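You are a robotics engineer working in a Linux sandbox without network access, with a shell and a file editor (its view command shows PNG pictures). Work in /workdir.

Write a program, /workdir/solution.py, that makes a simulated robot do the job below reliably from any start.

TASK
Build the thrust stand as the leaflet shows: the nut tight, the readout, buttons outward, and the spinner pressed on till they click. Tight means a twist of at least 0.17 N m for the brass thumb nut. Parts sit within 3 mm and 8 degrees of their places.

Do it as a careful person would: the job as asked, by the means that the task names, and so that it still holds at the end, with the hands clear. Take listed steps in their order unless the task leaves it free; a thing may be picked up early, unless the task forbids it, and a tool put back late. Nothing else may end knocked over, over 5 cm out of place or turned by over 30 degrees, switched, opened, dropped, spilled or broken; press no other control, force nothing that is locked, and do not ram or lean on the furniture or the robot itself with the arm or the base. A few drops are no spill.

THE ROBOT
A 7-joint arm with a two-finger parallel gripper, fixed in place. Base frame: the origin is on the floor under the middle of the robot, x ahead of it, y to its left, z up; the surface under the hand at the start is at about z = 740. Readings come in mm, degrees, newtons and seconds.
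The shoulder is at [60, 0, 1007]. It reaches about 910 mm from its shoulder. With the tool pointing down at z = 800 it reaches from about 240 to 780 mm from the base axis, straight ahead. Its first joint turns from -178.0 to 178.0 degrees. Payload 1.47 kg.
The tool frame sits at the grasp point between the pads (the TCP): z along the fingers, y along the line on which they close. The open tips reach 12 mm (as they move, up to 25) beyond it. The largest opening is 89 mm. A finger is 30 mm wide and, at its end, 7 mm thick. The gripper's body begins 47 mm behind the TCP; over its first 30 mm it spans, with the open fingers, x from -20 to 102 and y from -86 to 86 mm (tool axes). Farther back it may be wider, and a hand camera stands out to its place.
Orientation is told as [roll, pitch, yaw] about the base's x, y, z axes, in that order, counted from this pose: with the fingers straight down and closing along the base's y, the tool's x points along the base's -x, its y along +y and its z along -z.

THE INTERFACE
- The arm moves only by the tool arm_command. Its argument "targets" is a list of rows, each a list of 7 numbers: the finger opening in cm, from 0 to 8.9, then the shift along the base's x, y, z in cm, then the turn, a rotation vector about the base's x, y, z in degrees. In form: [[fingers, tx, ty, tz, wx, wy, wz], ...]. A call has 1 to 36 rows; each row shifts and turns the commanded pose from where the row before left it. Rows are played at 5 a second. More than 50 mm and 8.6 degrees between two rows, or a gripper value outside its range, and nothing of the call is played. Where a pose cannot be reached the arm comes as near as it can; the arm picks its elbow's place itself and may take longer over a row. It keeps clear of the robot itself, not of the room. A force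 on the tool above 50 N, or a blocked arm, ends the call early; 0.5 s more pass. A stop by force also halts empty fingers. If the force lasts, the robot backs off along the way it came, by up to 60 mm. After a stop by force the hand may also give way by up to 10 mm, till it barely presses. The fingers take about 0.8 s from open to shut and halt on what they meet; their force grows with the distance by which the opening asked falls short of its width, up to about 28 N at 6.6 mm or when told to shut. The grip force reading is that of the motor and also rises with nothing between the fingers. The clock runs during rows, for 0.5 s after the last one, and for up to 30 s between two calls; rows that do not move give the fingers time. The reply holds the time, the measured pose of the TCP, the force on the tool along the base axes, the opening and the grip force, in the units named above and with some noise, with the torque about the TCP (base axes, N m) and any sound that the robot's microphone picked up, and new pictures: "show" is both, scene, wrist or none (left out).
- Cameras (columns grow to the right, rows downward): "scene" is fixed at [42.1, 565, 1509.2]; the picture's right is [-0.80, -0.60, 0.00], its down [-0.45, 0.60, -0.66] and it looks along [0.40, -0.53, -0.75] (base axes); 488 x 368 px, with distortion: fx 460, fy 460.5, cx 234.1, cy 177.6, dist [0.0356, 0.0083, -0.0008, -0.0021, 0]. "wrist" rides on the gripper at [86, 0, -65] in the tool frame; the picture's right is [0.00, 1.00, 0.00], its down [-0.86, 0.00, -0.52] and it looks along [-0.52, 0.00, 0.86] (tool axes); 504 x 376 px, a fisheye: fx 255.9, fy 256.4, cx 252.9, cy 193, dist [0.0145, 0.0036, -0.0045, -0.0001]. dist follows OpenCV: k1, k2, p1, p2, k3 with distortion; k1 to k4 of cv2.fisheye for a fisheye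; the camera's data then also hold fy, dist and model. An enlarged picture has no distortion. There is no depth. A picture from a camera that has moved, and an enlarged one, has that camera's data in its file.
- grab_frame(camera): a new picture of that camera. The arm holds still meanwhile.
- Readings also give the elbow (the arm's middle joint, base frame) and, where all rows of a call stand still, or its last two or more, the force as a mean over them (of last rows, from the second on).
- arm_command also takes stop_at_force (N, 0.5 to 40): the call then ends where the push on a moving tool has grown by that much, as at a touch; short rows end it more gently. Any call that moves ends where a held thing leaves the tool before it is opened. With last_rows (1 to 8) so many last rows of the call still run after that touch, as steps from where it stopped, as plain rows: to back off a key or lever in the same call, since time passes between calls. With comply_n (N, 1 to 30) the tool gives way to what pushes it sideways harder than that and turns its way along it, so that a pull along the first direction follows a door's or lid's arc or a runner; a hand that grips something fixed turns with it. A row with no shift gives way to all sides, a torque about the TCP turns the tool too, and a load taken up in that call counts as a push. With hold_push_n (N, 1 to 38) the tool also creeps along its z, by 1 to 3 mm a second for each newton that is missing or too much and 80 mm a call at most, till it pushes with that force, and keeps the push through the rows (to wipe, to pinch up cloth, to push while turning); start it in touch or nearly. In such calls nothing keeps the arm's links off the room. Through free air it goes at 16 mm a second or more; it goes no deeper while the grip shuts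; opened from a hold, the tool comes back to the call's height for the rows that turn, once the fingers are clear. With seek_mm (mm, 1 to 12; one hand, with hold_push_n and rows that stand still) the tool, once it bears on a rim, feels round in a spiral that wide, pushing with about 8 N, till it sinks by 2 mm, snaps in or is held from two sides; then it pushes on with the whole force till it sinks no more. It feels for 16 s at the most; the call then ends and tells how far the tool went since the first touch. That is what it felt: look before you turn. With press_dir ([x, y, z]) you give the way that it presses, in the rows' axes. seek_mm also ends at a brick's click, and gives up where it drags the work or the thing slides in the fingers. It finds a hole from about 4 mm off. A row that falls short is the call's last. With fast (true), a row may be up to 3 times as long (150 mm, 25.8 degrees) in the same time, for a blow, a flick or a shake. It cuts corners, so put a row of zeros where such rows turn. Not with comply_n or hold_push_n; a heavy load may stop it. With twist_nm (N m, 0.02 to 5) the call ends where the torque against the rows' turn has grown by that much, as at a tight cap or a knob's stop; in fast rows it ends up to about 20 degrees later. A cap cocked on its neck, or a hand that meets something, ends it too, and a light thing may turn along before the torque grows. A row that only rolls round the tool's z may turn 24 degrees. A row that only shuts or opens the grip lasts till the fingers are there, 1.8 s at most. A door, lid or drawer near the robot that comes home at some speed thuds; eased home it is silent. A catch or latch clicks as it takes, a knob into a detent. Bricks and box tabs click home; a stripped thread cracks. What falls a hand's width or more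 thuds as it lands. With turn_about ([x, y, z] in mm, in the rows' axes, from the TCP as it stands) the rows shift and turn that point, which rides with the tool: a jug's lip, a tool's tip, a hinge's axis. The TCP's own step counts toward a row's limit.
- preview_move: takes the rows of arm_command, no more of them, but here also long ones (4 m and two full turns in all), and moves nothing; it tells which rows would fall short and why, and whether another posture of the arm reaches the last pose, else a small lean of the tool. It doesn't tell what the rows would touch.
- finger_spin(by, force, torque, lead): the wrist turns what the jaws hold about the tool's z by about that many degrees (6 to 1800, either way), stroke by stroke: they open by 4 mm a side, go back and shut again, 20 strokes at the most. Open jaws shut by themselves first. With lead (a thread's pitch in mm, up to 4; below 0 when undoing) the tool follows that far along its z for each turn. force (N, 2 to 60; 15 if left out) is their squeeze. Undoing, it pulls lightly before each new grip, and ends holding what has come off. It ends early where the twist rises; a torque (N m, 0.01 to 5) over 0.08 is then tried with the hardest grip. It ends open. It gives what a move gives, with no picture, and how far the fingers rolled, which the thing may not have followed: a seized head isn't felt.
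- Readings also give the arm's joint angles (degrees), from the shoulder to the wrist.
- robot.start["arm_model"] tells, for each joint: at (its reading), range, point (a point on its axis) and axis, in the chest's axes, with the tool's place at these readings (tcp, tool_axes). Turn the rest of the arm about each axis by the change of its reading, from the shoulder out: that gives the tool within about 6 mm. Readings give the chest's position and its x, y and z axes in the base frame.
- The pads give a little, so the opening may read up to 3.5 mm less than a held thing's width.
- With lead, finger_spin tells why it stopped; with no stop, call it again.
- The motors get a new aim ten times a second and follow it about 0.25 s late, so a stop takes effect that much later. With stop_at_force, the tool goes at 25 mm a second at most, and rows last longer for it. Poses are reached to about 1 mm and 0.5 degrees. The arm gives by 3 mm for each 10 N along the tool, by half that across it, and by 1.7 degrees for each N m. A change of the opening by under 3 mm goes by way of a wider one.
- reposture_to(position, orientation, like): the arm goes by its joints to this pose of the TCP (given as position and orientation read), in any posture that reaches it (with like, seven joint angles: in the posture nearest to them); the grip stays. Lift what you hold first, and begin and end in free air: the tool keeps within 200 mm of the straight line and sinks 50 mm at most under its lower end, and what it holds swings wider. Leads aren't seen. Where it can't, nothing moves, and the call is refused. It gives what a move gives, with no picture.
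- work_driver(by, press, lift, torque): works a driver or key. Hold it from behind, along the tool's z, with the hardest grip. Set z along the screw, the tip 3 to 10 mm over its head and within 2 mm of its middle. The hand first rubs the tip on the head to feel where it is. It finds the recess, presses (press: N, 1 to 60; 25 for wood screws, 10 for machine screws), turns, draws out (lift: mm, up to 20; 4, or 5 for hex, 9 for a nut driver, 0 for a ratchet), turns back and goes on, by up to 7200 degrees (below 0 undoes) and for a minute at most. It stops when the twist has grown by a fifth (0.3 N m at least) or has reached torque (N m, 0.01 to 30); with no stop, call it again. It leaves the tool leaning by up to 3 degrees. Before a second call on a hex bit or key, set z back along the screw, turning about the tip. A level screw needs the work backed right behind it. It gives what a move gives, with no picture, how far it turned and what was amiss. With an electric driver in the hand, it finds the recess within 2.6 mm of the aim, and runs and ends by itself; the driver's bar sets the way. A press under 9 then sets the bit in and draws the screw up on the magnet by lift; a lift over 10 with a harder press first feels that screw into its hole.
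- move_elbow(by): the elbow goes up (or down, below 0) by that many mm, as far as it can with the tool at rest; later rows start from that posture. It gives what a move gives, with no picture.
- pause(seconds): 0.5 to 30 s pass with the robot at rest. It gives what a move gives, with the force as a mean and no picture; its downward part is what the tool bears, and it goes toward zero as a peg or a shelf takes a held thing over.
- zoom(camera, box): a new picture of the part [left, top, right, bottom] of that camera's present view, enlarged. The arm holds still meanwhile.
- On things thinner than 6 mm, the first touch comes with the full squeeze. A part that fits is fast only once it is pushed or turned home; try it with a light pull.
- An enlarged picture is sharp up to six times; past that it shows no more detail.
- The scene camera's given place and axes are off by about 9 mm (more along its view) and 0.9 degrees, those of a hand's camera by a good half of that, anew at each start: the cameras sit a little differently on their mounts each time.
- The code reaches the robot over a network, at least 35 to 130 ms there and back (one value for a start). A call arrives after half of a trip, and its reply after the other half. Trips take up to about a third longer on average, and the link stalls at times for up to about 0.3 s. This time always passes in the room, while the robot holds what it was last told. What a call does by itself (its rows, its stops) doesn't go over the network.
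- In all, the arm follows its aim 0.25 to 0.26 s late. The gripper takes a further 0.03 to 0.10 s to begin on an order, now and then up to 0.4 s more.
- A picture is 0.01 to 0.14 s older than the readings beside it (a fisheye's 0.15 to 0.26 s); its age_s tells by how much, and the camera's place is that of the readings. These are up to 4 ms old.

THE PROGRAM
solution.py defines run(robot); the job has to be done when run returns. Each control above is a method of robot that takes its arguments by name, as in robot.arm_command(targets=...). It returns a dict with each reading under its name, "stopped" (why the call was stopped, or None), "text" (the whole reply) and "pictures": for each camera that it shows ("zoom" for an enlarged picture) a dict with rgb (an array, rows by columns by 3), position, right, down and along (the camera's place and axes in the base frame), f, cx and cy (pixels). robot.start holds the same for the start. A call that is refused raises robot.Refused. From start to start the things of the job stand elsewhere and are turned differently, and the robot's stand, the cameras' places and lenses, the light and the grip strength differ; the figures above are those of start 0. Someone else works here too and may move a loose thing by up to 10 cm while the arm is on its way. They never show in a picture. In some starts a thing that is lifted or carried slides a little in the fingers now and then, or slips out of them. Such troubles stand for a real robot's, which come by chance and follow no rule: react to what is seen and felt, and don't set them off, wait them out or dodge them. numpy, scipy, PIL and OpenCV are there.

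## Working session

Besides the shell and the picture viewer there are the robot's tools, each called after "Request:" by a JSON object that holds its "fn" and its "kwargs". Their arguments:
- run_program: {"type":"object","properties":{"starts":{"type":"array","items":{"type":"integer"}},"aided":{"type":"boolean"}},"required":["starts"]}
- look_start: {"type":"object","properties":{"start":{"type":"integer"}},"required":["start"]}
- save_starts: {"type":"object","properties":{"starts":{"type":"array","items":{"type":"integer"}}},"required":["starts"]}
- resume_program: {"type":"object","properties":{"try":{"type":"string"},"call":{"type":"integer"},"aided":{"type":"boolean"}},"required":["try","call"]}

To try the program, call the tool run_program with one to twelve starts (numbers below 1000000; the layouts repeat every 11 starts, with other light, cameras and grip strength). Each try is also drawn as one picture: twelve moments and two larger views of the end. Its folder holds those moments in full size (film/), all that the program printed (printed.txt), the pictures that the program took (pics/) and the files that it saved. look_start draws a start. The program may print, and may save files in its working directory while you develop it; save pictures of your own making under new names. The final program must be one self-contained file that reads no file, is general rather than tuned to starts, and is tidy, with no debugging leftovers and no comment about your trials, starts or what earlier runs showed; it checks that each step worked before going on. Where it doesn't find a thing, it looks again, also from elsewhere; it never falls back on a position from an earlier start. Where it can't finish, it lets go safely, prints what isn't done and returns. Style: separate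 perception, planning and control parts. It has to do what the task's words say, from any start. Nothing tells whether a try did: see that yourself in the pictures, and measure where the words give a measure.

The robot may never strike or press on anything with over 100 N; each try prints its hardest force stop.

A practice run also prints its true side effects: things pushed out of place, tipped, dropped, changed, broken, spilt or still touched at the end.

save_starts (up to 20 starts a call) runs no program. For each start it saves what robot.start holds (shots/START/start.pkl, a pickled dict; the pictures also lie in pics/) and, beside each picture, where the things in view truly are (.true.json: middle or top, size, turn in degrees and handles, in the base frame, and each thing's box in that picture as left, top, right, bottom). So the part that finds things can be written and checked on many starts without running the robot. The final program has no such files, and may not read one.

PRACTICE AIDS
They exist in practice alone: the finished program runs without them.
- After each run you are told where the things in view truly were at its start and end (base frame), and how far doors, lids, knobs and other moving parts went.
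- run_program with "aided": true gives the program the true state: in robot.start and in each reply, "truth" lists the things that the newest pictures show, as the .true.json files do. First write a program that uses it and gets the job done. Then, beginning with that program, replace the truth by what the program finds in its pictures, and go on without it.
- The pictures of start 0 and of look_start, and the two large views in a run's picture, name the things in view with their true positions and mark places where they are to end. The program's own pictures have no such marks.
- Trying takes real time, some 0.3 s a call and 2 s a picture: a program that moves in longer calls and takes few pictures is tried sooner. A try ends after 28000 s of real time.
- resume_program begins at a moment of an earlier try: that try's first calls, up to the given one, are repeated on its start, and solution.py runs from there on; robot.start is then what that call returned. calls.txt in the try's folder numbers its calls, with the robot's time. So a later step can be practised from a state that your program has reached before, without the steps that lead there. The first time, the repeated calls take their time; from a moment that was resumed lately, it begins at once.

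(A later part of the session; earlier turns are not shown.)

```bash
cd /workdir; cat src/e_plan.py
```

```text
# ======================================================================================================
# Planning
# ======================================================================================================

STANDOFF = 55.0
SHORT_STANDOFF = 35.0
LIFT = 45.0
RAKE_STROKE = 40.0
RAKE_GAP = 5.0
STRAIGHTEST_ELBOW = 45.0
SIGHT = turn(-Y * (CAMERA_TILT - 6)) @ Z


class Chain:
    """The arm's joints and links, from the model that the robot gives."""

    def __init__(self, start):
        model = start["arm_model"]
        chest = pose(np.transpose(start["chest axes"]), start["chest position"])
        self.at, self.limits = np.array(model["at"]), np.array(model["range"])
        self.points, self.axes = apply(chest, model["point"]), unit(model["axis"]) @ chest[:3, :3].T
        self.tool = chest @ pose(np.transpose(model["tool_axes"]), model["tcp"])
        self.shoulder = self.points[0]
        stretched = np.where(np.arange(7) == 3, STRAIGHTEST_ELBOW, self.at)
        self.span = np.linalg.norm(self.forward(stretched)[1][5] - self.shoulder)
        wrist = apply(inverse(self.tool), self.points[5])
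        self.wrist_back, self.wrist_aside = -wrist[2], np.linalg.norm(wrist[:2])

    def forward(self, angles):
        """The tool's pose, and a point and the direction of each joint's axis."""
        frame, points, axes = np.eye(4), [], []
        for point, axis, rotation in zip(self.points, self.axes, turn(self.axes * (angles - self.at)[:, None])):
            points.append(frame[:3, :3] @ point + frame[:3, 3])
            axes.append(frame[:3, :3] @ axis)
            frame = turned_about(np.eye(4), points[-1], frame[:3, :3] @ rotation @ frame[:3, :3].T) @ frame
        return frame @ self.tool, np.array(points), np.array(axes)

    def azimuth(self, point):
        return heading(point - self.shoulder)

    def yaw_of(self, tool, last_joint=0.0):
        """The tool's turn about the vertical, counted on past a full turn as the last joint allows."""
        yaw = turn_of(aligning(tool[:3, 2], -Z) @ tool[:3, :3] @ TOOL_DOWN)[2]
        middle = self.azimuth(tool[:3, 3]) - 180 - last_joint
        return middle + wrapped(yaw - middle)

    def spans(self, tools):
        """Whether the arm is long enough for a pose, or for each of many."""
        axis = tools[..., :3, 2]
        offset = tools[..., :3, 3] - self.wrist_back * axis - self.shoulder
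        aside = np.linalg.norm(np.cross(offset, axis), axis=-1) - self.wrist_aside
        return np.hypot((offset * axis).sum(-1), aside) < self.span

    def solve(self, tool, angles=None):
        """Joint angles that reach a pose with the elbow high and some room left at every joint, or None."""
        if not self.spans(tool):
            return None
        if angles is None:
            azimuth = self.azimuth(tool[:3, 3])
            angles = np.array([azimuth, 15, 0, 100, 0, 50, azimuth - self.yaw_of(tool) - 180])
        for _ in range(30):
            frame, points, axes = self.forward(angles)
            error = np.r_[tool[:3, 3] - frame[:3, 3], 4 * turn_of(tool[:3, :3] @ frame[:3, :3].T)]
            if np.linalg.norm(error) < 1.5:
                inside = (angles > self.limits[:, 0] + 8) & (angles < self.limits[:, 1] - 8)
                easy = angles[3] > STRAIGHTEST_ELBOW and abs(angles[2]) < 30
                return angles if inside.all() and easy else None
            rates = np.r_[np.radians(np.cross(axes, frame[:3, 3] - points)).T, 4 * axes.T]
            reluctance = np.diag([0.02, 0.02, 1.0, 0.02, 0.05, 0.02, 0.02])
            step = np.linalg.solve(rates.T @ rates + reluctance, rates.T @ error - 0.03 * np.eye(7)[2] * angles[2])
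            angles = angles + step / max(1, np.abs(step).max() / 25)
        return None

    def links(self, angles):
        """The middles of balls that cover the forearm and the wrist."""
        frame, points, _ = self.forward(angles)
        corners = [points[3], points[5], apply(frame, -245 * Z), apply(frame, -170 * Z)]
        return np.concatenate([np.linspace(a, b, count) for a, b, count in zip(corners, corners[1:], (7, 2, 2))])

    def way(self, start, goal, fractions, last_joint=0.0):
        """Poses along the straight way from start to goal, turning the way round that the last joint can go."""
        ends = [np.r_[frame[:3, 3], turn_of(aligning(-Z, frame[:3, 2])), self.yaw_of(frame, joint)]
                for frame, joint in ((start, last_joint), (goal, 0.0))]
        if abs(wrapped(ends[1][6] - ends[0][6])) < 3 and abs(last_joint) > 120:
            ends[1][6] = ends[0][6] + wrapped(ends[1][6] - ends[0][6])
        states = ends[0] + np.outer(fractions, ends[1] - ends[0])
        return [pose(turn(state[3:6]) @ turn(Z * state[6]) @ TOOL_DOWN, state[:3]) for state in states]

    def effort(self, start, goal, last_joint=0.0):
        """How far, in mm, and by how many degrees the tool has to go from start to goal."""
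        poses = self.way(start, goal, np.linspace(0, 1, 5), last_joint)
        degrees = sum(np.linalg.norm(turn_of(b[:3, :3] @ a[:3, :3].T)) for a, b in zip(poses, poses[1:]))
        return float(np.linalg.norm(goal[:3, 3] - start[:3, 3])), float(degrees)


@dataclass
class Load:
    """A part in the fingers, with its pose in the tool's frame."""
    part: Part
    frame: np.ndarray
    width: float


@dataclass
class Move:
    """A way to take a part: the tool's pose in the part's frame, and where the part is to go."""
    grip: np.ndarray
    width: float
    opening: float
    goal: np.ndarray
    fits: bool


class Grips:
    """All the ways to hold a part: the tool's poses in its frame, with their widths and costs."""

    def __init__(self, part):
        tools, widths, costs = [], [], []
        for hold, side in product(part.holds, (1, -1)):
            y = side * hold.axis
            for z in turn(np.outer(np.arange(0, 360, 7.5), y)) @ (X if abs(y[2]) > 0.5 else -Z):
                x = np.cross(y, z)
                for aside, deeper in product((0, 6, -6, 10, -10), (0, 4, -1.5)):
                    origin = hold.spot - z * (tip_reach(hold.width) - hold.depth - deeper) - x * aside
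                    tools.append(pose(np.c_[x, y, z], origin))
                    widths.append(hold.width)
                    costs.append(hold.cost + 0.2 * aside ** 2 + (6 if deeper else 0))
        self.part, self.tools, self.widths, self.costs = part, np.array(tools), np.array(widths), np.array(costs)

    def tilts(self, up):
        """The tool's angles from the vertical when the part's direction up is on top."""
        return np.degrees(np.arccos(np.clip(-self.tools[:, :3, 2] @ up, -1, 1)))

    def over_ground(self, up):
        """How far the hand's lowest corners stay over a flat surface under the part."""
        heights = np.zeros(len(self.tools))
        for width in np.unique(self.widths):
            these = self.widths == width
            corners = np.concatenate([box_surface(middle, np.array(size), 1e3)
                                      for middle, size in finger_boxes(width) + BODY_BOXES])
            heights[these] = (up @ self.tools[these, :3, :3] @ corners.T).min(1) + self.tools[these, :3, 3] @ up
        return heights - (self.part.shape.points @ up).min()

    def takes(self, up):
        """Which grips can take the part from a flat surface."""
        return (self.tilts(up) < 68) & (self.over_ground(up) > 0.5)

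    def leaves(self, up):
        """Which grips can leave the part on a flat surface."""
        return (self.tilts(up) < 68) & (self.over_ground(up) > 0.5 - self.part.fall)

    def uprighting(self, up):
        """The best few (grip, width) that can take a lying part and leave it upright."""
        order = np.argsort(self.costs + 0.01 * (self.tilts(up) ** 2 + self.tilts(Z) ** 2))
        chosen = order[(self.takes(up) & self.leaves(Z) & (up[2] < 0.9))[order]][:12]
        return list(zip(self.tools[chosen], self.widths[chosen]))

    def turns_needed(self, up):
        """How many times the part has to be put down before it stands upright, 3 for more than twice."""
        if up[2] > 0.9:
            return 0
        after = [stand for stand in self.part.stands if (self.takes(up) & self.leaves(stand)).any()]
        if any(stand[2] > 0.9 for stand in after):
            return 1
        return 2 if any((self.takes(stand) & self.leaves(Z)).any() for stand in after) else 3


grips_of = cache(Grips)


def drawn_back(tool, distance):
    return tool @ pose(origin=-Z * distance)


def times_tried(tools, tried):
    """How many of the poses tried are much like a tool pose, or like each of many."""
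    return sum(np.abs(tools - other)[..., :3, :].max(-2) @ (3, 3, 3, 0.1) < 1.5 for other in tried)


class Planner:
    """Chooses poses and ways that the arm can reach without touching what the scene holds."""

    def __init__(self, chain, scene):
        self.chain, self.scene = chain, scene

    def _hand(self, tool, opening, load=None):
        points, radii = hand_points(round(opening))
        if load:
            held = apply(load.frame, load.part.shape.points[::3])
            points, radii = np.r_[points, held], np.r_[radii, np.zeros(len(held))]
        return apply(tool, points), radii

    def clearance(self, tools, opening, skip=None, load=None, least=-np.inf):
        """The least room around the hand and the arm along poses; it stops counting once that is under least."""
        room = min(self.scene.clearance(*self._hand(tools[0], opening, load), skip), FAR)
        angles = None
        for index, tool in enumerate(tools):
            if index:
                room = min(room, self.scene.clearance(*self._hand(tool, opening, load), skip))
            if room < least:
                break
            angles = self.chain.solve(tool, angles)
            if angles is None:
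                return -np.inf
            room = min(room, self.scene.clearance(self.chain.links(angles), LINK_RADIUS, skip))
        return room

    def raised(self, tool, opening, load, extra):
        """The pose over tool that keeps the headroom, drawn toward the arm as far as its reach needs."""
        lowest = self._hand(tool, opening, load)[0][:, 2].min()
        headroom = CARRY_HEADROOM if load else self.scene.headroom
        tool = shifted(tool, Z * max(0.0, self.scene.table + headroom + extra - lowest))
        inward = -facing(self.chain.azimuth(tool[:3, 3]))
        for pull in range(0, 200, 25):
            if self.chain.solve(shifted(tool, pull * inward)) is not None:
                return shifted(tool, pull * inward)
        return tool

    def crossings(self, first, last, opening, load, last_joint):
        """The corners of ways across from over one pose to over another, the lowest and most direct first.

        A held part is kept low till it is near its goal.
        """
        for inward, extra in product((False, True), (0, 25, 50, 80, 130, 190)):
            start, end = (self.raised(tool, opening, load, extra) for tool in (first, last))
            length = 1 + np.linalg.norm((end - start)[:2, 3])
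            if inward:
                middle = self.chain.way(start, end, [0.5], last_joint)[0]
                line = self.chain.shoulder + np.outer(range(430, 700, 10), facing(self.chain.azimuth(middle[:3, 3])))
                middle[:2, 3] = line[np.argmin(self.scene.off_board(line).clip(0)) if load else 0, :2]
                yield [start, self.raised(middle, opening, load, extra), end]
                continue
            for ahead in ((130, 90), (190, 150)) if load and end[2, 3] > start[2, 3] + 15 else ():
                foot, top = self.chain.way(start, end, (1 - np.divide(ahead, length)).clip(0), last_joint)
                foot[2, 3], top[2, 3] = start[2, 3], end[2, 3]
                yield [start, foot, top, end]
            yield [start, end]

    def route(self, start, goal, opening, load, last_joint):
        """The corners of a clear way from start to goal, or None.

        Where there is no room straight above, it leaves and arrives along the fingers.
        """
        skip = load.part if load else None
        need = min(8.0, *(self.scene.clearance(*self._hand(tool, opening, load), skip) - 1 for tool in (start, goal)))
        for backs in ((0, 0), (70, 0), (0, 70), (70, 70)):
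            first, last = drawn_back(start, backs[0]), drawn_back(goal, backs[1])
            for across in self.crossings(first, last, opening, load, last_joint):
                corners = [first, *across, last] + [goal] * (backs[1] > 0)
                legs = zip([start] + corners, corners, [last_joint] * 3 + [0.0] * len(corners))
                needs = [need] * 2 + [14.0] * (len(across) - 1) + [need] * 2
                if all(self._leg_is_clear(*leg, opening, load, least) for leg, least in zip(legs, needs)):
                    return corners
        return None

    def _leg_is_clear(self, start, goal, last_joint, opening, load, need):
        length, degrees = self.chain.effort(start, goal, last_joint)
        if length + degrees < 1:
            return True
        count = 2 + int(length / 25 + degrees / 12)
        tools = self.chain.way(start, goal, np.arange(1, count + 1) / count, last_joint)
        skip = load.part if load else None
        if abs(last_joint) > 140:
            awkward = [tool for tool in tools[:-1] if self.chain.solve(tool) is None]
            if any(self.scene.clearance(*self._hand(tool, opening, load), skip) < need for tool in awkward):
                return False
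            tools = tools[len(awkward):]
        return self.clearance(tools, opening, skip, load, need) >= need

    def viewpoints(self, point, distance, cost_of, part=None):
        """Tool poses that show a point, or a part there; the cheapest by cost_of(tool, roll, pitch) first."""
        wanted, options = point + grid(10, 10), []
        if part:
            wanted = apply(self.scene.places[part], part.shape.points[::len(part.shape.points) // 25])
        for roll, pitch, farther in product(range(20, 341, 20), (25, 12, 0, -12, -25), (0, 50, 110)):
            rotation = turn(Z * (self.chain.azimuth(point) - roll)) @ turn(Y * pitch) @ TOOL_DOWN
            tool = pose(rotation, point - rotation @ ((distance + farther) * SIGHT + CAMERA_IN_TOOL[:3, 3]))
            hidden = 1 - unhidden((tool @ CAMERA_IN_TOOL)[:3, 3], wanted, self.scene.things(part)).mean()
            if hidden < 0.7:
                options.append((-cost_of(tool, roll, pitch) - 2 * farther - 250 * hidden, tool))
        for _, tool in ranked(options):
            height = self._hand(tool, MAX_OPENING)[0][:, 2].min() - self.scene.table
            if height > self.scene.headroom - 10 and self.clearance([tool], MAX_OPENING, least=16) >= 16:
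                yield tool

    def opening_for(self, part, grip, width, need):
        """The opening with which the hand gets to a grip, and lifts the part, with need to spare, or None."""
        tool, closed = self.scene.places[part] @ grip, round(width + 1)
        if (self.clearance([shifted(tool, Z * up) for up in (0, LIFT / 2, LIFT)], closed, part, least=need) < need
                or part.shape.distance(apply(grip, hand_points(closed)[0])).min() < 0):
            return None
        approach = [drawn_back(tool, back) for back in (0, 15, 32, STANDOFF)]
        for opening in np.minimum(width + np.array([18, 13, 9, 6]), MAX_OPENING):
            if opening - width >= min(2 * need, MAX_OPENING - width):
                if self.clearance(approach, opening, part, least=need) >= need:
                    return float(opening)
        return None

    def can_leave(self, part, goal, grip, width, need):
        """Whether the hand can bring a part down to goal, open, and draw back."""
        tool = goal @ grip
        opening = min(width + 10, MAX_OPENING)
        back = [drawn_back(tool, distance) for distance in (0, 25, STANDOFF)]
        return all(self.clearance(tools, wide, part, least=need) >= need
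                   for tools, wide in ((back, opening), ([tool, shifted(tool, Z * (LIFT + part.entry))], width)))

    def seat_for(self, part, grip, width, near, need=2.5):
        """The seat that the hand can serve with a grip with the least turn from the pose near, or None."""
        def cost(seat):
            yaw = self.chain.yaw_of(seat @ grip)
            return abs(yaw - self.chain.yaw_of(near)) + 1.5 * abs(self.chain.azimuth(seat[:3, 3]) - yaw - 180)

        seats = sorted(self.scene.seats(part), key=cost)
        return next((seat for seat in seats if self.can_leave(part, seat, grip, width, need)), None)

    def free_spots(self, part, near):
        """Places on the board, in easy reach, with the most room around them."""
        spots = []
        for spot in apply(self.scene.board, grid(240, 20)):
            reach = np.linalg.norm((spot - self.chain.shoulder)[:2])
            if self.scene.off_board(spot) < -part.shape.radius and 300 < reach < 660:
                room = min(shape.distance(apply(inverse(frame), [spot + 10 * Z]))[0]
                           for shape, frame in self.scene.things(part))
                if room > part.shape.radius + 12:
                    spots.append((min(room, 100) - 0.1 * abs(reach - 540) - 0.05 * np.linalg.norm(spot - near), spot))
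        chosen = []
        for _, spot in ranked(spots):
            if len(chosen) < 3 and all(np.linalg.norm(spot - other) > 80 for other in chosen):
                chosen.append(spot)
        return chosen

    def stand_for(self, part, up, grip, width, spots, need=2.5):
        """A pose on one of spots, with the direction up on top, at which a grip can leave a part, or None.

        The grips that can set the part upright from there have to be in reach.
        """
        onward = grips_of(part).uprighting(up)
        for spot, swing in product(spots, (0, 30, -30, 60, -60, 90, -90, 135, -135, 180)):
            tool = resting(part.shape, up, 0, spot) @ grip
            leaning = angle_between(tool[:3, 2], -Z) > 5
            yaw = self.chain.azimuth(spot) + swing - heading(tool[:3, 2] if leaning else tool[:3, 0])
            short = spot[2] + 0.5 - self._hand(tool, width)[0][:, 2].min()
            rest = resting(part.shape, up, yaw, spot)
            goal = shifted(rest, Z * np.clip(short, 0, part.fall))
            rooms = (self.clearance([rest @ other], wide + 10, part, least=need) for other, wide in onward)
            if self.can_leave(part, goal, grip, width, need) and (not onward or any(room >= need for room in rooms)):
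                return goal
        return None

    def next_move(self, part, failed, is_due=True):
        """The next move that brings a part nearer to its seat, or None; failed lists tool poses to avoid.

        A part that is not due, or cannot be taken from straight above, is put down where, and as, it can be.
        It is fitted with a slanting hand only where that has not helped.
        """
        frame, grips = self.scene.places[part], grips_of(part)
        up, spots = frame[2, :3], self.free_spots(part, frame[:3, 3])
        failures = times_tried(frame @ grips.tools, failed)
        costs = grips.costs + 0.01 * grips.tilts(up) ** 2 + 60 * failures
        usable, slant = grips.takes(up) & self.chain.spans(frame @ grips.tools) & (failures < 2), grips.tilts(Z)
        turns = grips.turns_needed(rest_of(part, frame))
        stands = sorted(part.stands + (rest_of(part, frame),) * (turns > 0), key=grips.turns_needed)
        plans = [(None, usable & is_due & (slant < 1))]
        plans += [(stand, usable & grips.leaves(stand)) for stand in stands if grips.turns_needed(stand) <= turns]
        handy = any(np.linalg.norm((spot - self.scene.middle(part))[:2]) < 30 for spot in spots)
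        rank = 1 + sum(grips.turns_needed(stand) < turns for stand in stands) if handy else len(plans)
        plans.insert(rank, (None, usable & is_due & (slant >= 1) & (slant < 95)))
        opening_of = cache(lambda index, need: self.opening_for(part, grips.tools[index], grips.widths[index], need))
        for (stand, allowed), need in product(plans, (5.0, 2.5)):
            falls = 0 if stand is None else (-grips.over_ground(stand)).clip(0)
            order = np.argsort(costs + 0.01 * grips.tilts(Z if stand is None else stand) ** 2 + 5 * falls)
            for index in order[allowed[order]][:400 if need > 3 else None]:
                grip, width = grips.tools[index], grips.widths[index]
                if opening := opening_of(index, need):
                    goal = (self.seat_for(part, grip, width, frame @ grip) if stand is None
                            else self.stand_for(part, stand, grip, width, spots))
                    if goal is not None and self.can_carry(part, grip, width, goal):
                        return Move(grip, width, opening, goal, stand is None)
        return None

    def can_carry(self, part, grip, width, goal):
        """Whether there is a clear way for a part, once lifted, to over its goal."""
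        start, end = shifted(self.scene.places[part], Z * LIFT) @ grip, shifted(goal, Z * (part.entry + 20)) @ grip
        return self.route(start, end, width, Load(part, inverse(grip), width), 0.0) is not None

    def ways_out(self, part):
        """The level directions in which a part can slide freely, those that give it the most room first."""
        frame, shape = self.scene.places[part], part.shape
        points, middle = apply(frame, shape.points[::2]) + 1.5 * Z, self.scene.middle(part)
        lengthwise = frame[:3, np.argmax(shape.high - shape.low)]
        options = []
        for way in (facing(heading(lengthwise) + angle) for angle in range(0, 360, 15)):
            ahead = middle + np.outer((0, 1, 2.5), RAKE_STROKE * way)
            gain = sum(other.distance(apply(inverse(place), ahead)).clip(0, 70) @ (-2, 1, 1)
                       for other, place in self.scene.things(part))
            jam = min(0, *(self.scene.clearance(points + RAKE_STROKE * way * k / 3, skip=part) for k in (1, 2, 3)))
            if gain > 0 and jam > -4 and self.scene.off_board(ahead[1]) < max(10, self.scene.off_board(middle)):
                options.append((gain + 15 * jam, way))
        return [way for _, way in ranked(options)]

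    def stances_behind(self, part, way, lean):
        """The tool poses of one lean with the shut fingertips just behind a part that is to be pushed one way."""
        frame, middle = self.scene.places[part], self.scene.middle(part)
        points = apply(frame, part.shape.points) - middle
        tips = np.concatenate([box_surface(at, np.array(size), 4) for at, size in finger_boxes(0)[:4]])
        across, backs = np.cross(Z, way), np.outer(np.arange(0, part.shape.radius + 39, 3), way)
        rises = [rise for rise in (3, 8, BASE_THICKNESS + 1.3) if rise < np.ptp(points[:, 2]) - 3]
        asides = [0, 4, -4] + [side * aside for aside in np.arange(30, (points @ across).max(), 12) for side in (1, -1)]
        for toward, spin in product(range(0, 360, 30) if lean else [0], (0, 90, 180, 270)):
            yaw = heading(way) + toward
            rotation = turn(facing(yaw + 90) * lean) @ turn(Z * (yaw + spin)) @ TOOL_DOWN
            offsets = tips @ rotation.T
            over = middle + np.r_[-rotation[:2, 2] * tip_reach(0), points[:, 2].min() - offsets[:, 2].min()]
            if self.clearance([pose(rotation, over + 20 * Z)], 0, part, least=0) < 0:
                continue
            for rise, aside in product(rises, asides):
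                origins = over + rise * Z + aside * across - backs
                gaps = part.shape.distance(apply(inverse(frame), (origins[:, None] + offsets).reshape(-1, 3)))
                gaps = gaps.reshape(len(origins), -1).min(1)
                if gaps.min() < -1 and gaps[-1] > RAKE_GAP:
                    yield pose(rotation, origins[np.flatnonzero(gaps <= RAKE_GAP)[-1] + 1])

    def rake_for(self, part, failed):
        """The ends of a level stroke of the shut fingers that pushes a hemmed-in part into the open, or None."""
        ways, least, best = self.ways_out(part), 1.2, None
        for chosen, lean in product((ways[:6], ways[6:]), (0, 20, 35, 50)):
            for way, start in ((way, start) for way in chosen for start in self.stances_behind(part, way, lean)):
                stroke = [shifted(start, way * (RAKE_STROKE + RAKE_GAP) * share) for share in np.linspace(0, 1, 7)]
                room = self.clearance([drawn_back(start, SHORT_STANDOFF * k / 2) for k in (0, 1, 2)], 0, least=least)
                if room > least and not times_tried(start, failed):
                    tools = stroke + [drawn_back(stroke[-1], SHORT_STANDOFF)]
                    room = min(room, self.clearance(tools, 0, part, least=least))
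                    least, best = (room, (start, stroke[-1])) if room > least else (least, best)
                    if least > 3:
                        return best
        return best

    def swing_for(self, near):
        """The poses by which fingers astride one blade turn the propeller into line, or None."""
        frame = self.scene.places[PROPELLER]
        seat = self.scene.nearest_seat(PROPELLER, frame)
        twist = wrapped(heading(frame[:3, 0]) - heading(seat[:3, 0]))
        options = []
        for blade, flip in product((1, -1), (0, 180)):
            end = seat @ pose(turn(Z * flip) @ TOOL_DOWN, (blade * BLADE_GRIP, 0, tip_reach(BLADE_WIDTH) - 2))
            angles = np.linspace(twist, 0, 2 + int(abs(twist) / 10))
            tools = [turned_about(end, seat[:3, 3], turn(Z * angle)) for angle in angles]
            yaws = [self.chain.yaw_of(tool) for tool in (near, tools[0], tools[-1])]
            if abs(yaws[2] - yaws[1]) < 100 and self.clearance(tools, BLADE_WIDTH + 10, PROPELLER, least=2) >= 2:
                options.append((-abs(yaws[1] - yaws[0]), tools))
        return ranked(options)[0][1] if options else None
```

```bash
cd /workdir; sed -n 245,365p src/f_act.py; sed -n '/#263/,$p' runs/027_start236/calls.txt | head -5; grep -nE '^ *(26[0-9]|27[0-9]|29[0-9]|31[0-9])\b' runs/027_start236/calls.txt | cut -c1-260
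```

```text
    def calibrate(self):
        scene = self.scene
        stances = [(90, 25), (90, -12), (180, 0), (270, -12), (270, 25), (330, 0)]
        if self.arm.angles[6] > 0:
            stances = [(360 - roll, pitch) for roll, pitch in stances]
        views = [self.look(apply(scene.base, 20 * Z), 105, 230,
                           lambda _, roll, pitch: 2 * abs(roll - stance[0]) + 6 * abs(pitch - stance[1]))
                 for stance in stances]
        views = [view for view in views if view]
        scene.base = calibrate(self.arm.rig, scene.base, views)
        scene.table = scene.base[2, 3] - BOARD_THICKNESS
        if quality(BASE, scene.base, views) < self.CREDIBLE:
            self.arm.rig.correction, scene.table = pose(), TABLE_HEIGHT
            raise Trouble("the base does not look as it should")

    def take_stock(self, views, skip=None):
        """Looks in wide views for the loose parts that are unknown or no longer where they were."""
        scene = self.scene
        floor = Floor(views, scene.table + 23, [thing for thing in scene.things() if thing[0] is LEAFLET])
        for part in sorted(set(STEPS) - {skip}, key=lambda part: (part.colour not in COLOURS, -part.shape.radius)):
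            if part in scene.places:
                near = nearest_views(views, scene.middle(part), 3, scene.things(part))
                if (part in scene.fitted or len(near) < 2
                        or quality(part.shape, scene.places[part], near, scene.things(part), 2.0) > 0.3):
                    continue
            merit, frame = sight_part(part, floor, scene)
            if merit > 0.25:
                self.place(part, frame)
        return floor

    def place(self, part, frame, views=()):
        """Notes a part's pose; a round part that lies is counted as lying with its x on top."""
        if part.turns == 0 and abs(frame[2, 2]) < 0.9:
            frame = frame @ pose(turn(Z * heading(frame[2, :3])))
        self.scene.places[part], self.close_views[part] = frame, list(views)

    def lose(self, part, point):
        self.scene.places.pop(part, None)
        self.last_seen[part] = point

    def close_look(self, part, point, others):
        """A near view of a part from another side than the views others."""
        def wish(sight, *_):
            apart = [angle_between(sight, point - view.eye) for view in others]
            return 2 * abs(angle_between(sight, -Z) - 32) + 8 * sum(max(0.0, 48 - angle) for angle in apart)

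        return self.look(point, part.shape.radius + 24, self.CLOSE, wish, part)

    def inspect(self, part):
        """Measures a part from near; tells whether it is about where it was thought to be."""
        scene, views, point, score = self.scene, [], self.scene.middle(part), 0.0
        for count in (2, 3):
            for _ in range(count - len(views)):
                views += filter(None, [self.close_look(part, point, views)])
            if not views:
                break
            score, frame = polish(part, scene.places[part], views, scene.things(part))
            has_tipped = angle_between(frame[2, :3], scene.places[part][2, :3]) > 5
            if score < SURE or has_tipped or not self.close_views[part]:
                found = fit_part(part, point, 14, views, scene)
                score, frame = found if found[0] > score + 0.02 else (score, frame)
            if part not in scene.fitted:
                score, frame = right_way_round(part, (score, frame), views, scene)
            if score > SURE or score < 0.7 * self.CREDIBLE:
                break
        if score < self.CREDIBLE:
            self.lose(part, point)
            return False
        self.place(part, grounded(part, frame, views, scene), views)
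        return True

    def locate(self, part):
        """Measures a part; if it is not where it was, looks around there and then over the whole table."""
        scene = self.scene
        if part in scene.places and self.inspect(part):
            return
        searches = [(self.whole_table(), 10), (self.whole_table(80), 25)]
        if (last := self.last_seen.get(part)) is not None:
            around = [(*(last + 80 * facing(angle))[:2], scene.table) for angle in (45, 135, 225, 315)]
            searches.insert(0, (np.array(around), 0))
        for points, slant in searches:
            floor, tried = self.take_stock(self.overlook(points, slant), part), []
            for _ in range(3):
                merit, frame = sight_part(part, floor, scene, tried)
                if merit < 0.15:
                    break
                self.place(part, frame)
                tried.append(scene.middle(part))
                if self.inspect(part):
                    return
            if last is not None and scene.is_over_seat(part, last, 40):
                self.place(part, scene.seats(part)[0])
                if self.inspect(part):
                    return
        raise LookupError(f"the {part.name} is not to be found")

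    def confirm(self, part):
        """Checks from where the hand is that a part has not been moved, and sharpens its pose."""
        scene = self.scene
        view = self.arm.picture(scene.middle(part), part.shape.radius + 24)
        blockers, views = scene.things(part), self.close_views[part][-2:] + [view]
        if quality(part.shape, scene.places[part], [view], blockers, 1.0) < 0.8 * self.CREDIBLE:
            return False
        frame = polish(part, scene.places[part], views, blockers, (1.5, 1, 0.8))[1]
        self.place(part, grounded(part, frame, views, scene), views)
        return True

    def check_load(self, load):
        """Brings the pose of a held part up to date; tells whether it is still near enough to how it was taken."""
        if not self.arm.is_holding:
            raise Trouble("it has left the fingers")
        shape = load.part.shape
        view = self.arm.picture(apply(self.arm.tool @ load.frame, shape.middle), shape.radius + 14)
        expected = view.tool @ load.frame
        score, found = held_pose(load.part, expected, view)
        is_near = score > 0.9 * self.CREDIBLE
        if not is_near:
            score, found = held_pose(load.part, expected, view, anywhere=True)
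        if (is_near or score > 0.5) and np.abs(apply(found, shape.points) - apply(expected, shape.points)).max() > 1:
            load.frame = inverse(view.tool) @ found
        return is_near
260:260 611.8 s zoom
261:261 614.7 s arm_command
262:262 616.2 s arm_command
263:263 616.3 s zoom
264:264 618.0 s arm_command
265:265 621.8 s arm_command
266:266 623.4 s arm_command
267:267 623.4 s zoom
268:268 626.7 s arm_command
269:269 632.3 s arm_command
270:270 634.1 s arm_command
271:271 634.1 s zoom
272:272 638.1 s arm_command
273:273 640.5 s arm_command
274:274 642.9 s arm_command
275:275 645.3 s arm_command
276:276 646.3 s arm_command
277:277 646.4 s zoom
278:278 650.7 s arm_command
279:279 651.7 s arm_command
290:290 674.7 s arm_command
291:291 674.8 s zoom
292:292 678.9 s arm_command
293:293 681.3 s arm_command
294:294 683.7 s arm_command
295:295 686.1 s arm_command
296:296 687.0 s arm_command
297:297 687.1 s zoom
298:298 692.0 s arm_command
299:299 693.0 s arm_command
310:310 715.9 s arm_command
311:311 715.9 s zoom
312:312 720.0 s arm_command
313:313 721.0 s arm_command
314:314 722.4 s arm_command
315:315 724.9 s arm_command
316:316 727.0 s arm_command
317:317 729.0 s arm_command
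318:318 730.1 s arm_command
319:319 730.2 s zoom
```

```bash
cd /workdir; cat src/b_shape.py src/c_kit.py
```

```text
# ======================================================================================================
# Models
# ======================================================================================================

# The middle and the half width of each colour's hue, and its least saturation.
HUES = {"yellow": (45, 10, 0.35), "orange": (28, 10, 0.35), "red": (-2, 12, 0.35), "green": (105, 30, 0.35),
        "blue": (212, 18, 0.23)}
COLOURS = (*HUES, "black", "light")


def rectangle(x, y, length, width):
    return np.array([x, y]) + np.array([[1, -1], [1, 1], [-1, 1], [-1, -1]]) * [length / 2, width / 2]


def circle(x, y, radius, count=16):
    angles = np.arange(count) * 2 * np.pi / count
    return np.array([x, y]) + radius * np.c_[np.cos(angles), np.sin(angles)]


def lifted(outline, z):
    return np.c_[outline, np.full(len(outline), z)]


def box_planes(middle, size):
    """A box as rows (normal, offset) of the planes that bound it."""
    return np.array([np.r_[side * axis, side * axis @ middle + axis @ size / 2]
                     for axis in (X, Y, Z) for side in (1, -1)])


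class Shape:
    """A rigid thing as convex solids, with samples of its edges, curved faces and colours.

    Solids hide what is behind them; bulk only keeps the hand away.
    """

    def __init__(self, spacing):
        self.spacing = spacing
        self.solids, self.bulk, self.edges, self.curved, self.patches = [], [], [], [], []

    def _spread(self, a, b, spacing):
        count = max(1, int(round(np.linalg.norm(b - a) / spacing)))
        return a + (b - a) * ((np.arange(count) + 0.5) / count)[:, None]

    def edge(self, a, b, normal, other_normal):
        a, b = np.asarray(a, float), np.asarray(b, float)
        for point in self._spread(a, b, self.spacing):
            self.edges.append(np.r_[point, unit(b - a), normal, other_normal])

    def mark(self, outline, normal, colour=None):
        """A closed outline drawn on a flat face."""
        normal = unit(normal)
        for a, b in zip(outline, np.roll(outline, -1, 0)):
            self.edge(a, b, normal, normal)
        if colour:
            middle = outline.mean(0)
            spots = middle + 0.45 * (outline[::max(1, len(outline) // 4)] - middle)
            self.paint(spots, normal, colour)

    def paint(self, points, normal, colour):
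        for point in np.atleast_2d(points):
            self.patches.append(np.r_[point, normal, COLOURS.index(colour)])

    def box(self, x, y, length, width, low, high, colour=None, corner=0.0):
        """An upright box whose upright edges are rounded by corner."""
        corners = rectangle(x, y, length - 2 * corner, width - 2 * corner)
        normals = [X, Y, -X, -Y]
        for index, normal in enumerate(normals):
            ends = [np.r_[corners[(index + k) % 4], 0] + corner * normal for k in (0, 1)]
            self.edge(ends[0] + low * Z, ends[1] + low * Z, normal, -Z)
            self.edge(ends[0] + high * Z, ends[1] + high * Z, normal, Z)
            pivot = np.r_[corners[(index + 1) % 4], 0]
            if corner < 1.5:
                following = normals[(index + 1) % 4]
                at = pivot + 0.8 * corner * (normal + following)
                self.edge(at + low * Z, at + high * Z, normal, following)
            else:
                for angle in np.arange(3, 90, 6) + 90 * index:
                    self._curved_line(pivot + corner * facing(angle) + low * Z, (high - low) * Z, facing(angle))
            if colour:
                for along, up in product((0.15, 0.85), (0.3, 0.7)):
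                    spot = ends[0] + along * (ends[1] - ends[0]) + (low + up * (high - low)) * Z
                    self.paint(spot, normal, colour)
        planes = list(box_planes((x, y, (low + high) / 2), (length, width, high - low)))
        for index in range(4 if corner >= 1.5 else 0):
            normal = facing(45 + 90 * index)
            planes.append(np.r_[normal, normal[:2] @ corners[(index + 1) % 4] + corner])
        self.solids.append(np.array(planes))

    def _curved_line(self, start, run, normal):
        for point in self._spread(start, start + run, self.spacing):
            self.curved.append(np.r_[point, normal])

    def lathe(self, x, y, profile, colour=None, rims=(0, -1)):
        """A convex solid of revolution; profile lists (radius, height) upward, rims its visible rings."""
        axis = np.array([x, y, 0.0])
        profile = np.array(profile, float)
        steps = np.diff(profile, axis=0)
        slopes = unit(np.c_[steps[:, 1], -steps[:, 0]])
        planes = [np.r_[Z, profile[-1, 1]], np.r_[-Z, -profile[0, 1]]]
        for (radius, z), step, slope in zip(profile, steps, slopes):
            for angle in range(0, 360, 6):
                out = facing(angle)
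                start, normal = axis + radius * out + z * Z, slope[0] * out + slope[1] * Z
                run = step[0] * out + step[1] * Z
                self._curved_line(start, run, normal)
                if angle % 30 == 0:
                    planes.append(np.r_[normal, normal @ start])
                    if colour and np.linalg.norm(step) > 3:
                        self.paint(start + run / 2, normal, colour)
        self.solids.append(np.array(planes))
        beside = np.r_[[[0, -1]], slopes, [[0, 1]]]
        for index in np.array(rims, int) % len(profile):
            radius, z = profile[index]
            count = max(8, int(round(2 * np.pi * radius / self.spacing)))
            for angle in np.arange(count) * 360 / count:
                out = facing(angle)
                normals = [n[0] * out + n[1] * Z for n in beside[index:index + 2]]
                self.edges.append(np.r_[axis + radius * out + z * Z, facing(angle + 90), normals[0], normals[1]])

    def done(self):
        self.edges = np.array(self.edges).reshape(-1, 12)
        self.curved = np.array(self.curved).reshape(-1, 6)
        self.patches = np.array(self.patches).reshape(-1, 7)
        self.points = np.r_[self.edges[:, :3], self.curved[::5, :3]]
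        self.low, self.high = self.points.min(0), self.points.max(0)
        self.middle = (self.low + self.high) / 2
        self.radius = float(np.linalg.norm(self.points - self.middle, axis=1).max())
        self.planes = np.concatenate(self.solids + self.bulk)
        self.firsts = np.cumsum([0] + [len(planes) for planes in self.solids + self.bulk])[:-1]
        return self

    def distance(self, points):
        """A lower bound on the distance of points, in the shape's frame, from the shape."""
        return np.maximum.reduceat(self.planes[:, :3] @ np.transpose(points) - self.planes[:, 3:], self.firsts).min(0)

    def hides(self, eye, points):
        """Which points lie behind the shape as seen from eye, all in the shape's frame."""
        room = self.planes[:, 3] - 0.3 - self.planes[:, :3] @ eye
        rate = self.planes[:, :3] @ (points - eye).T + 1e-9
        reach = room[:, None] / rate
        enter = np.maximum.reduceat(np.where(rate < 0, reach, 0), self.firsts)
        leave = np.minimum.reduceat(np.where(rate > 0, reach, 1), self.firsts)
        return (np.maximum(enter, 0) < np.minimum(leave, 1))[:len(self.solids)].any(0)

    def outline(self, eye, samples=None):
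        """Points and directions of the edges and silhouettes that show from eye; samples thins them out."""
        edges, curved = self.edges, self.curved
        sight = unit(eye - edges[:, :3])
        edges = edges[np.maximum((sight * edges[:, 6:9]).sum(1), (sight * edges[:, 9:12]).sum(1)) > 0.1]
        sight = unit(eye - curved[:, :3])
        rim = np.abs((sight * curved[:, 3:6]).sum(1)) < 0.055
        points = np.r_[edges[:, :3], curved[rim, :3]]
        tangents = np.r_[edges[:, 3:6], unit(np.cross(curved[rim, 3:6], sight[rim]))]
        if samples and len(points) > samples:
            chosen = np.linspace(0, len(points) - 1, samples).astype(int)
            points, tangents = points[chosen], tangents[chosen]
        shown = ~self.hides(eye, points)
        return points[shown], tangents[shown]

    def colours(self, eye):
        """Points and colour numbers of the patches that show from eye."""
        patches = self.patches[(unit(eye - self.patches[:, :3]) * self.patches[:, 3:6]).sum(1) > 0.3]
        patches = patches[~self.hides(eye, patches[:, :3])]
        return patches[:, :3], patches[:, 6].astype(int)


TABLE_HEIGHT = 740.0
BASE_THICKNESS = 15.2
BOARD_THICKNESS = 8.0
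BOARD_SIZE = (520.0, 280.0)
LEAFLET_LEAN = 28.0
CLUTTER_HEIGHT = 50.0


def base_shape():
    shape = Shape(2.5)
    shape.box(0, 0, 169.0, 119.1, 0, 15.2, corner=3)
    shape.edges, shape.curved = [edge for edge in shape.edges if edge[2] > 1], []
    shape.paint([(x, y, 15.2) for x, y in product((-72, 50, 72), (-20, 10, 45))], Z, "blue")
    shape.box(-20, -34, 60.2, 38.1, 15.2, 17.1)
    shape.paint([(x, y, 17.1) for x, y in product((-44, -20, 4), (-46, -22))], Z, "black")
    shape.box(-32, 22, 39.7, 25.7, 15.2, 27.8, corner=1)
    shape.edges = [edge for edge in shape.edges if edge[11] >= 0]
    shape.paint([(x, y, 27.8) for x, y in product((-47, -30), (14, 30))], Z, "light")
    for x in (-38, -2):
        shape.lathe(x, -34, [(2, 17.1), (2, 25.5), (1.25, 26.8)], rims=(-1,))
    shape.curved = []
    shape.lathe(-40, 22, [(3, 27.8), (3, 60), (2.1, 61)])
    shape.lathe(-21, 22, [(2, 27.8), (2, 35), (1.2, 36.3)], rims=(-1,))
    shape.lathe(24, 22, [(4.4, 23), (4, 27.1)], rims=(-1,))
    return shape.done()


def readout_shape():
    shape = Shape(1.5)
    shape.box(0, 0, 60.1, 38.1, 0, 20, "yellow", corner=3)
    shape.mark(lifted(rectangle(0, 5, 48, 18), 20.3), Z)
    shape.paint([(-18, 5, 20.3), (-10, 9, 20.3), (-10, 1, 20.3)], Z, "light")
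    shape.paint([(x, y, 20) for x, y in product((-26.5, 0, 26.5), (-14, 16.5))], Z, "yellow")
    shape.paint([(x, y, 0) for x, y in product((-25, -10, 10, 25), (-11, 5, 11))], -Z, "yellow")
    shape.mark(lifted(circle(-14, -11, 3.9), 20.5), Z, "red")
    shape.mark(lifted(circle(14, -11, 3.9), 20.5), Z, "black")
    return shape.done()


def cell_shape():
    shape = Shape(1.5)
    shape.box(0, 0, 86, 22, 0, 20, corner=0.3)
    shape.box(32, 0, 10, 10, 20, 30.2)
    shape.mark(lifted(rectangle(7, 0, 21.6, 19), 20.8), Z, "light")
    for (x, radius), (z, normal) in product(((-32, 3.3), (-13, 2.35)), ((20, Z), (0, -Z))):
        shape.mark(lifted(circle(x, 0, radius, 12), z), normal)
    for side in (1, -1):
        for x in (1, 13):
            disc = circle(x, 10, 5.5)
            shape.mark(np.c_[disc[:, 0], np.full(len(disc), 11 * side), disc[:, 1]], side * Y, "black")
    return shape.done()


def nut_shape():
    shape = Shape(1.5)
    shape.lathe(0, 0, [(11.8, 4), (11.8, 14.3), (11.5, 15)], "yellow")
    shape.lathe(0, 0, [(7, 0), (7, 4)], rims=(0,))
    for z, normal in ((15, Z), (0, -Z)):
        shape.mark(lifted(circle(0, 0, 3.2), z), normal)
    for z, normal in ((15, Z), (4, -Z)):
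        shape.paint(lifted(circle(0, 0, 9, 8), z), normal, "yellow")
    return shape.done()


def post_shape():
    shape = Shape(1.5)
    shape.box(0, 0, 21.9, 21.9, 0, 60, "red", corner=0.5)
    shape.box(0, 0, 10, 10, 60, 69)
    shape.mark(lifted(rectangle(0, 0, 10.7, 10.7), 0), -Z)
    for z, normal in ((60, Z), (0, -Z)):
        shape.paint(lifted(rectangle(0, 0, 16, 16), z), normal, "red")
    return shape.done()


def motor_shape():
    shape = Shape(1.5)
    shape.box(0, 0, 30, 30, 0, 13.7, "black")
    shape.lathe(0, 0, [(14, 18), (14, 32), (14, 34.5), (12.9, 37.1)], rims=(1, -1))
    shape.lathe(0, 0, [(2.5, 37.1), (2.5, 54.8), (1.6, 56)], rims=(-1,))
    for angle in range(0, 360, 90):
        shape.mark(lifted(circle(*(9.6 * facing(angle + 45))[:2], 2.35, 10), 37.3), Z)
        shape.paint(9 * facing(angle) + 37.1 * Z, Z, "orange")
    for angle in range(0, 360, 30):
        shape.paint(14 * facing(angle) + 34 * Z, facing(angle), "orange")
    return shape.done()


def propeller_shape():
    shape = Shape(2.0)
    shape.lathe(0, 0, [(7.4, 0), (7.4, 10)], "green")
    shape.mark(lifted(circle(0, 0, 2.75), 10), Z)
    chords = np.array([(7, 3.6), (15, 5.3), (25, 7.7), (35, 8.3), (45, 7.8), (55, 5.9), (63, 2.4)])
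    for blade in (1, -1):
        for side in (1, -1):
            line = np.c_[blade * chords[:, 0], blade * side * chords[:, 1], 5.1 + 0.35 * side * chords[:, 1]]
            for a, b in zip(line, line[1:]):
                shape.edge(a, b, Z, -Z)
        shape.paint([(blade * x, 0, 5.1) for x in (18, 30, 42, 54)], Z, "green")
    shape.bulk += [box_planes((x, 0, 5.1), (45, 17, 6)) for x in (-41, 41)] + [box_planes((0, 0, 5.1), (40, 12, 5))]
    return shape.done()


def spinner_shape():
    shape = Shape(1.0)
    heights = np.linspace(0, 0.99, 12) ** 0.7
    dome = [(10 * np.sqrt(1 - h * h), 9 + 16 * h) for h in heights]
    shape.lathe(0, 0, [(9.8, 0), (10, 7.9)] + dome, "light", rims=(0, 1))
    shape.paint(lifted(circle(0, 0, 4, 4), 23.5), Z, "light")
    shape.mark(lifted(circle(0, 0, 2.7), 0), -Z)
    return shape.done()


def peg_shape():
    """The peg that holds the propeller ready, with its origin under the propeller's hub."""
    shape = Shape(2.0)
    shape.lathe(0, 0, [(4.5, -4), (4.5, 0)])
    shape.lathe(0, 0, [(2, 0), (2, 10)])
    return shape.done()


def board_shape():
    """The work board, with its origin in the middle of its top."""
    shape = Shape(8.0)
    shape.box(0, 0, *BOARD_SIZE, -BOARD_THICKNESS, 0)
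    return shape.done()


def leaflet_shape():
    """The leaning leaflet, with its origin on the table under the middle of its front edge."""
    shape = Shape(6.0)
    face = pose(turn(X * (90 - LEAFLET_LEAN)), (0, 0, 1))
    normal = face[:3, 2]
    shape.mark(apply(face, lifted(rectangle(0, 148.5, 420, 297), 0)), normal)
    shape.mark(apply(face, lifted(rectangle(0, 139, 400, 260), 0)), normal)
    shape.mark(apply(face, lifted(rectangle(100, 46, 98, 68), 0)), normal)
    lines = [(-200, 96, 200, 96), (-200, 183, 200, 183), (0, 9, 0, 269), (-100, 96, -100, 269), (100, 96, 100, 269)]
    for x0, y0, x1, y1 in lines:
        shape.edge(*apply(face, [(x0, y0, 0), (x1, y1, 0)]), normal, normal)
    shape.paint(apply(face, [(x, y, 0) for x, y in product((-180, -30, 25, 175), (30, 70))]), normal, "light")
    shape.paint(apply(face, [(x, y, 0) for x, y in product((58, 142), (18, 74))]), normal, "blue")
    planes = box_planes((0, 97, 132), (420, 194, 266))
    shape.solids.append(np.r_[planes, [np.r_[normal, normal @ face[:3, 3]]]])
    return shape.done()


@dataclass(frozen=True, eq=False)
class Hold:
    """Two faces of a part that the pads can take.

    It has their normal, their distance, a spot between them, and how far past that the fingertips reach.
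    """
    axis: np.ndarray
    width: float
    spot: tuple
    depth: float
    cost: float = 0.0


@dataclass(frozen=True, eq=False)
class Part:
    """A part of the kit. Its frame has the origin in the middle of its foot, and z up as fitted.

    Its seat is at place in the frame of parent, or of the base. It goes on from entry above that and slides
    down to snug above it; from there it is pressed or screwed home, as fixing says. turns is how many ways
    round it fits, 0 for any. rests are the directions that can be on top when it lies loose, and stands those
    on which it may be put down, from as high as fall where the fingers meet the ground first. core is the
    height of the middle of a body that looks alike upside down.
    """
    name: str
    shape: Shape
    colour: str
    parent: object
    place: tuple
    entry: float
    turns: int
    rests: tuple
    stands: tuple
    holds: tuple
    fixing: str = ""
    snug: float = 0.0
    fall: float = 0.0
    core: float = None


def round_holds(width, spot, depth, cost=0.0):
    return tuple(Hold(facing(angle), width, spot, depth, cost) for angle in range(0, 180, 30))


BASE, PEG, BOARD, LEAFLET = base_shape(), peg_shape(), board_shape(), leaflet_shape()
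READOUT = Part("readout", readout_shape(), "yellow", None, (-20, -34, 17.5), entry=9.5, turns=1,
               rests=(Z, Y, -Y, X, -X, -Z), stands=(Z, Y, -Y), fixing="click", snug=5.0, core=10.0,
               holds=(Hold(Y, 38, (0, 0, 11), 6), Hold(X, 60, (0, 0, 11), 6, 10), Hold(Z, 20, (0, 12, 10), 5, 20)))
CELL = Part("load cell", cell_shape(), "", None, (-8, 22, 28), entry=33, turns=1,
            rests=(Z, Y, -Y, -Z, X, -X), stands=(Z, Y, -Y, X, -X), core=10.0,
            holds=(Hold(Y, 22, (-24, 0, 11), 6), Hold(Y, 22, (-14, 0, 11), 6, 5), Hold(Y, 22, (0, 0, 11), 6, 10),
                   Hold(Y, 22, (20, 0, 11), 6, 25), Hold(X, 86, (0, 0, 10), 6, 30), Hold(Z, 20, (-24, 0, 10), 6, 20)))
NUT = Part("thumb nut", nut_shape(), "yellow", None, (-40, 22, 48), entry=13, turns=0,
           rests=(Z, -Z, X), stands=(Z, X), fixing="screw", snug=6.0, fall=15.0, core=9.5,
           holds=round_holds(24, (0, 0, 9), 5) + (Hold(Z, 15, (0, 0, 7.5), 6, 20),))
POST = Part("motor post", post_shape(), "red", CELL, (32, 0, 20), entry=11, turns=4,
            rests=(Z, X), stands=(Z,), core=30.0,
            holds=tuple(Hold(axis, 22, (0, 0, z), 10, cost) for axis in (X, Y) for z, cost in ((45, 0), (28, 8))))
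MOTOR = Part("motor", motor_shape(), "orange", POST, (0, 0, 60), entry=10, turns=4,
             rests=(Z, X), stands=(Z,),
             holds=(Hold(X, 30, (0, 0, 8), 4.5), Hold(Y, 30, (0, 0, 8), 4.5)) + round_holds(28, (0, 0, 27), 7, 12))
PROPELLER = Part("propeller", propeller_shape(), "green", MOTOR, (0, 0, 37.7), entry=18.5, turns=2,
                 rests=(Z, Y, unit(Z + Y), unit(Z - Y)), stands=(Z,), holds=(Hold(Y, 14.8, (0, 0, 6), 4),))
SPINNER = Part("spinner", spinner_shape(), "white", MOTOR, (0, 0, 48.2), entry=8, turns=0,
               rests=(Z, unit(X - 0.25 * Z)), stands=(Z,), fixing="click", snug=1.5, fall=13.5,
               holds=round_holds(20, (0, 0, 7), 4.5))
STEPS = (READOUT, CELL, NUT, POST, MOTOR, PROPELLER, SPINNER)
BEARS_ON = {NUT: CELL, SPINNER: PROPELLER}
BLADE_GRIP, BLADE_WIDTH = 37.0, 16.5
SLIDING_FORCE = 9.0
CLICK_FORCE = 27.0
NUT_PITCH = 1.0
NUT_TORQUE = 0.26

MAX_OPENING = 89.0
CAMERA_TILT = 31.15
CAMERA_IN_TOOL = pose(turn(-Y * CAMERA_TILT) @ turn(Z * 90), (86.3, 0, -64.45))


def tip_reach(opening):
    """How far the fingertips reach beyond the TCP; the fingers swing on links 55 mm long."""
    return 12 + np.sqrt(55 ** 2 - (opening / 2 - 9) ** 2) - 42.04


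def finger_boxes(opening):
    """The fingers as (middle, size) boxes in the tool's frame."""
    tip = tip_reach(opening)
    sections = [(30, 0, 7, tip - 17, tip), (30, 0, 14, tip - 28, tip - 17), (38, 1, 24, tip - 48, tip - 28),
                (40, 4, 42, -47, tip - 48)]
    return [((0, side * (opening / 2 + (inner + outer) / 2), (back + front) / 2), (width, outer - inner, front - back))
            for width, inner, outer, back, front in sections for side in (1, -1)]


@cache
def fingers_shape(opening):
    """The fingers, a little enlarged, as something that hides what lies behind it."""
    shape = Shape(50.0)
    for (x, y, z), (length, width, height) in finger_boxes(opening):
        shape.box(x, y, length + 2, width + 2, z - height / 2 - 1, z + height / 2 + 1)
    return shape.done()


BODY_BOXES = [((0, 0, -74), (40, 172, 54)), ((0, 0, -114), (80, 120, 74)), ((83, 0, -74), (42, 40, 54)),
              ((65, 0, -120), (60, 40, 60))]
LINK_RADIUS = 62.0


def box_surface(middle, size, spacing):
    lines = [np.linspace(-0.5, 0.5, 1 + int(np.ceil(length / spacing))) for length in size]
    points = np.array(list(product(*lines)))
    return middle + size * points[np.abs(points).max(1) == 0.5]


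@cache
def hand_points(opening):
    """Points on the hand in the tool's frame, and the room that each of them needs."""
    fingers = finger_boxes(opening)
    groups = [(fingers[:4], 5, 0.0), (fingers[4:], 10, 2.0), (BODY_BOXES, 18, 4.0)]
    sets = [(box_surface(middle, np.array(size), spacing), room) for boxes, spacing, room in groups
            for middle, size in boxes]
    return np.concatenate([points for points, _ in sets]), np.concatenate([[room] * len(p) for p, room in sets])
```

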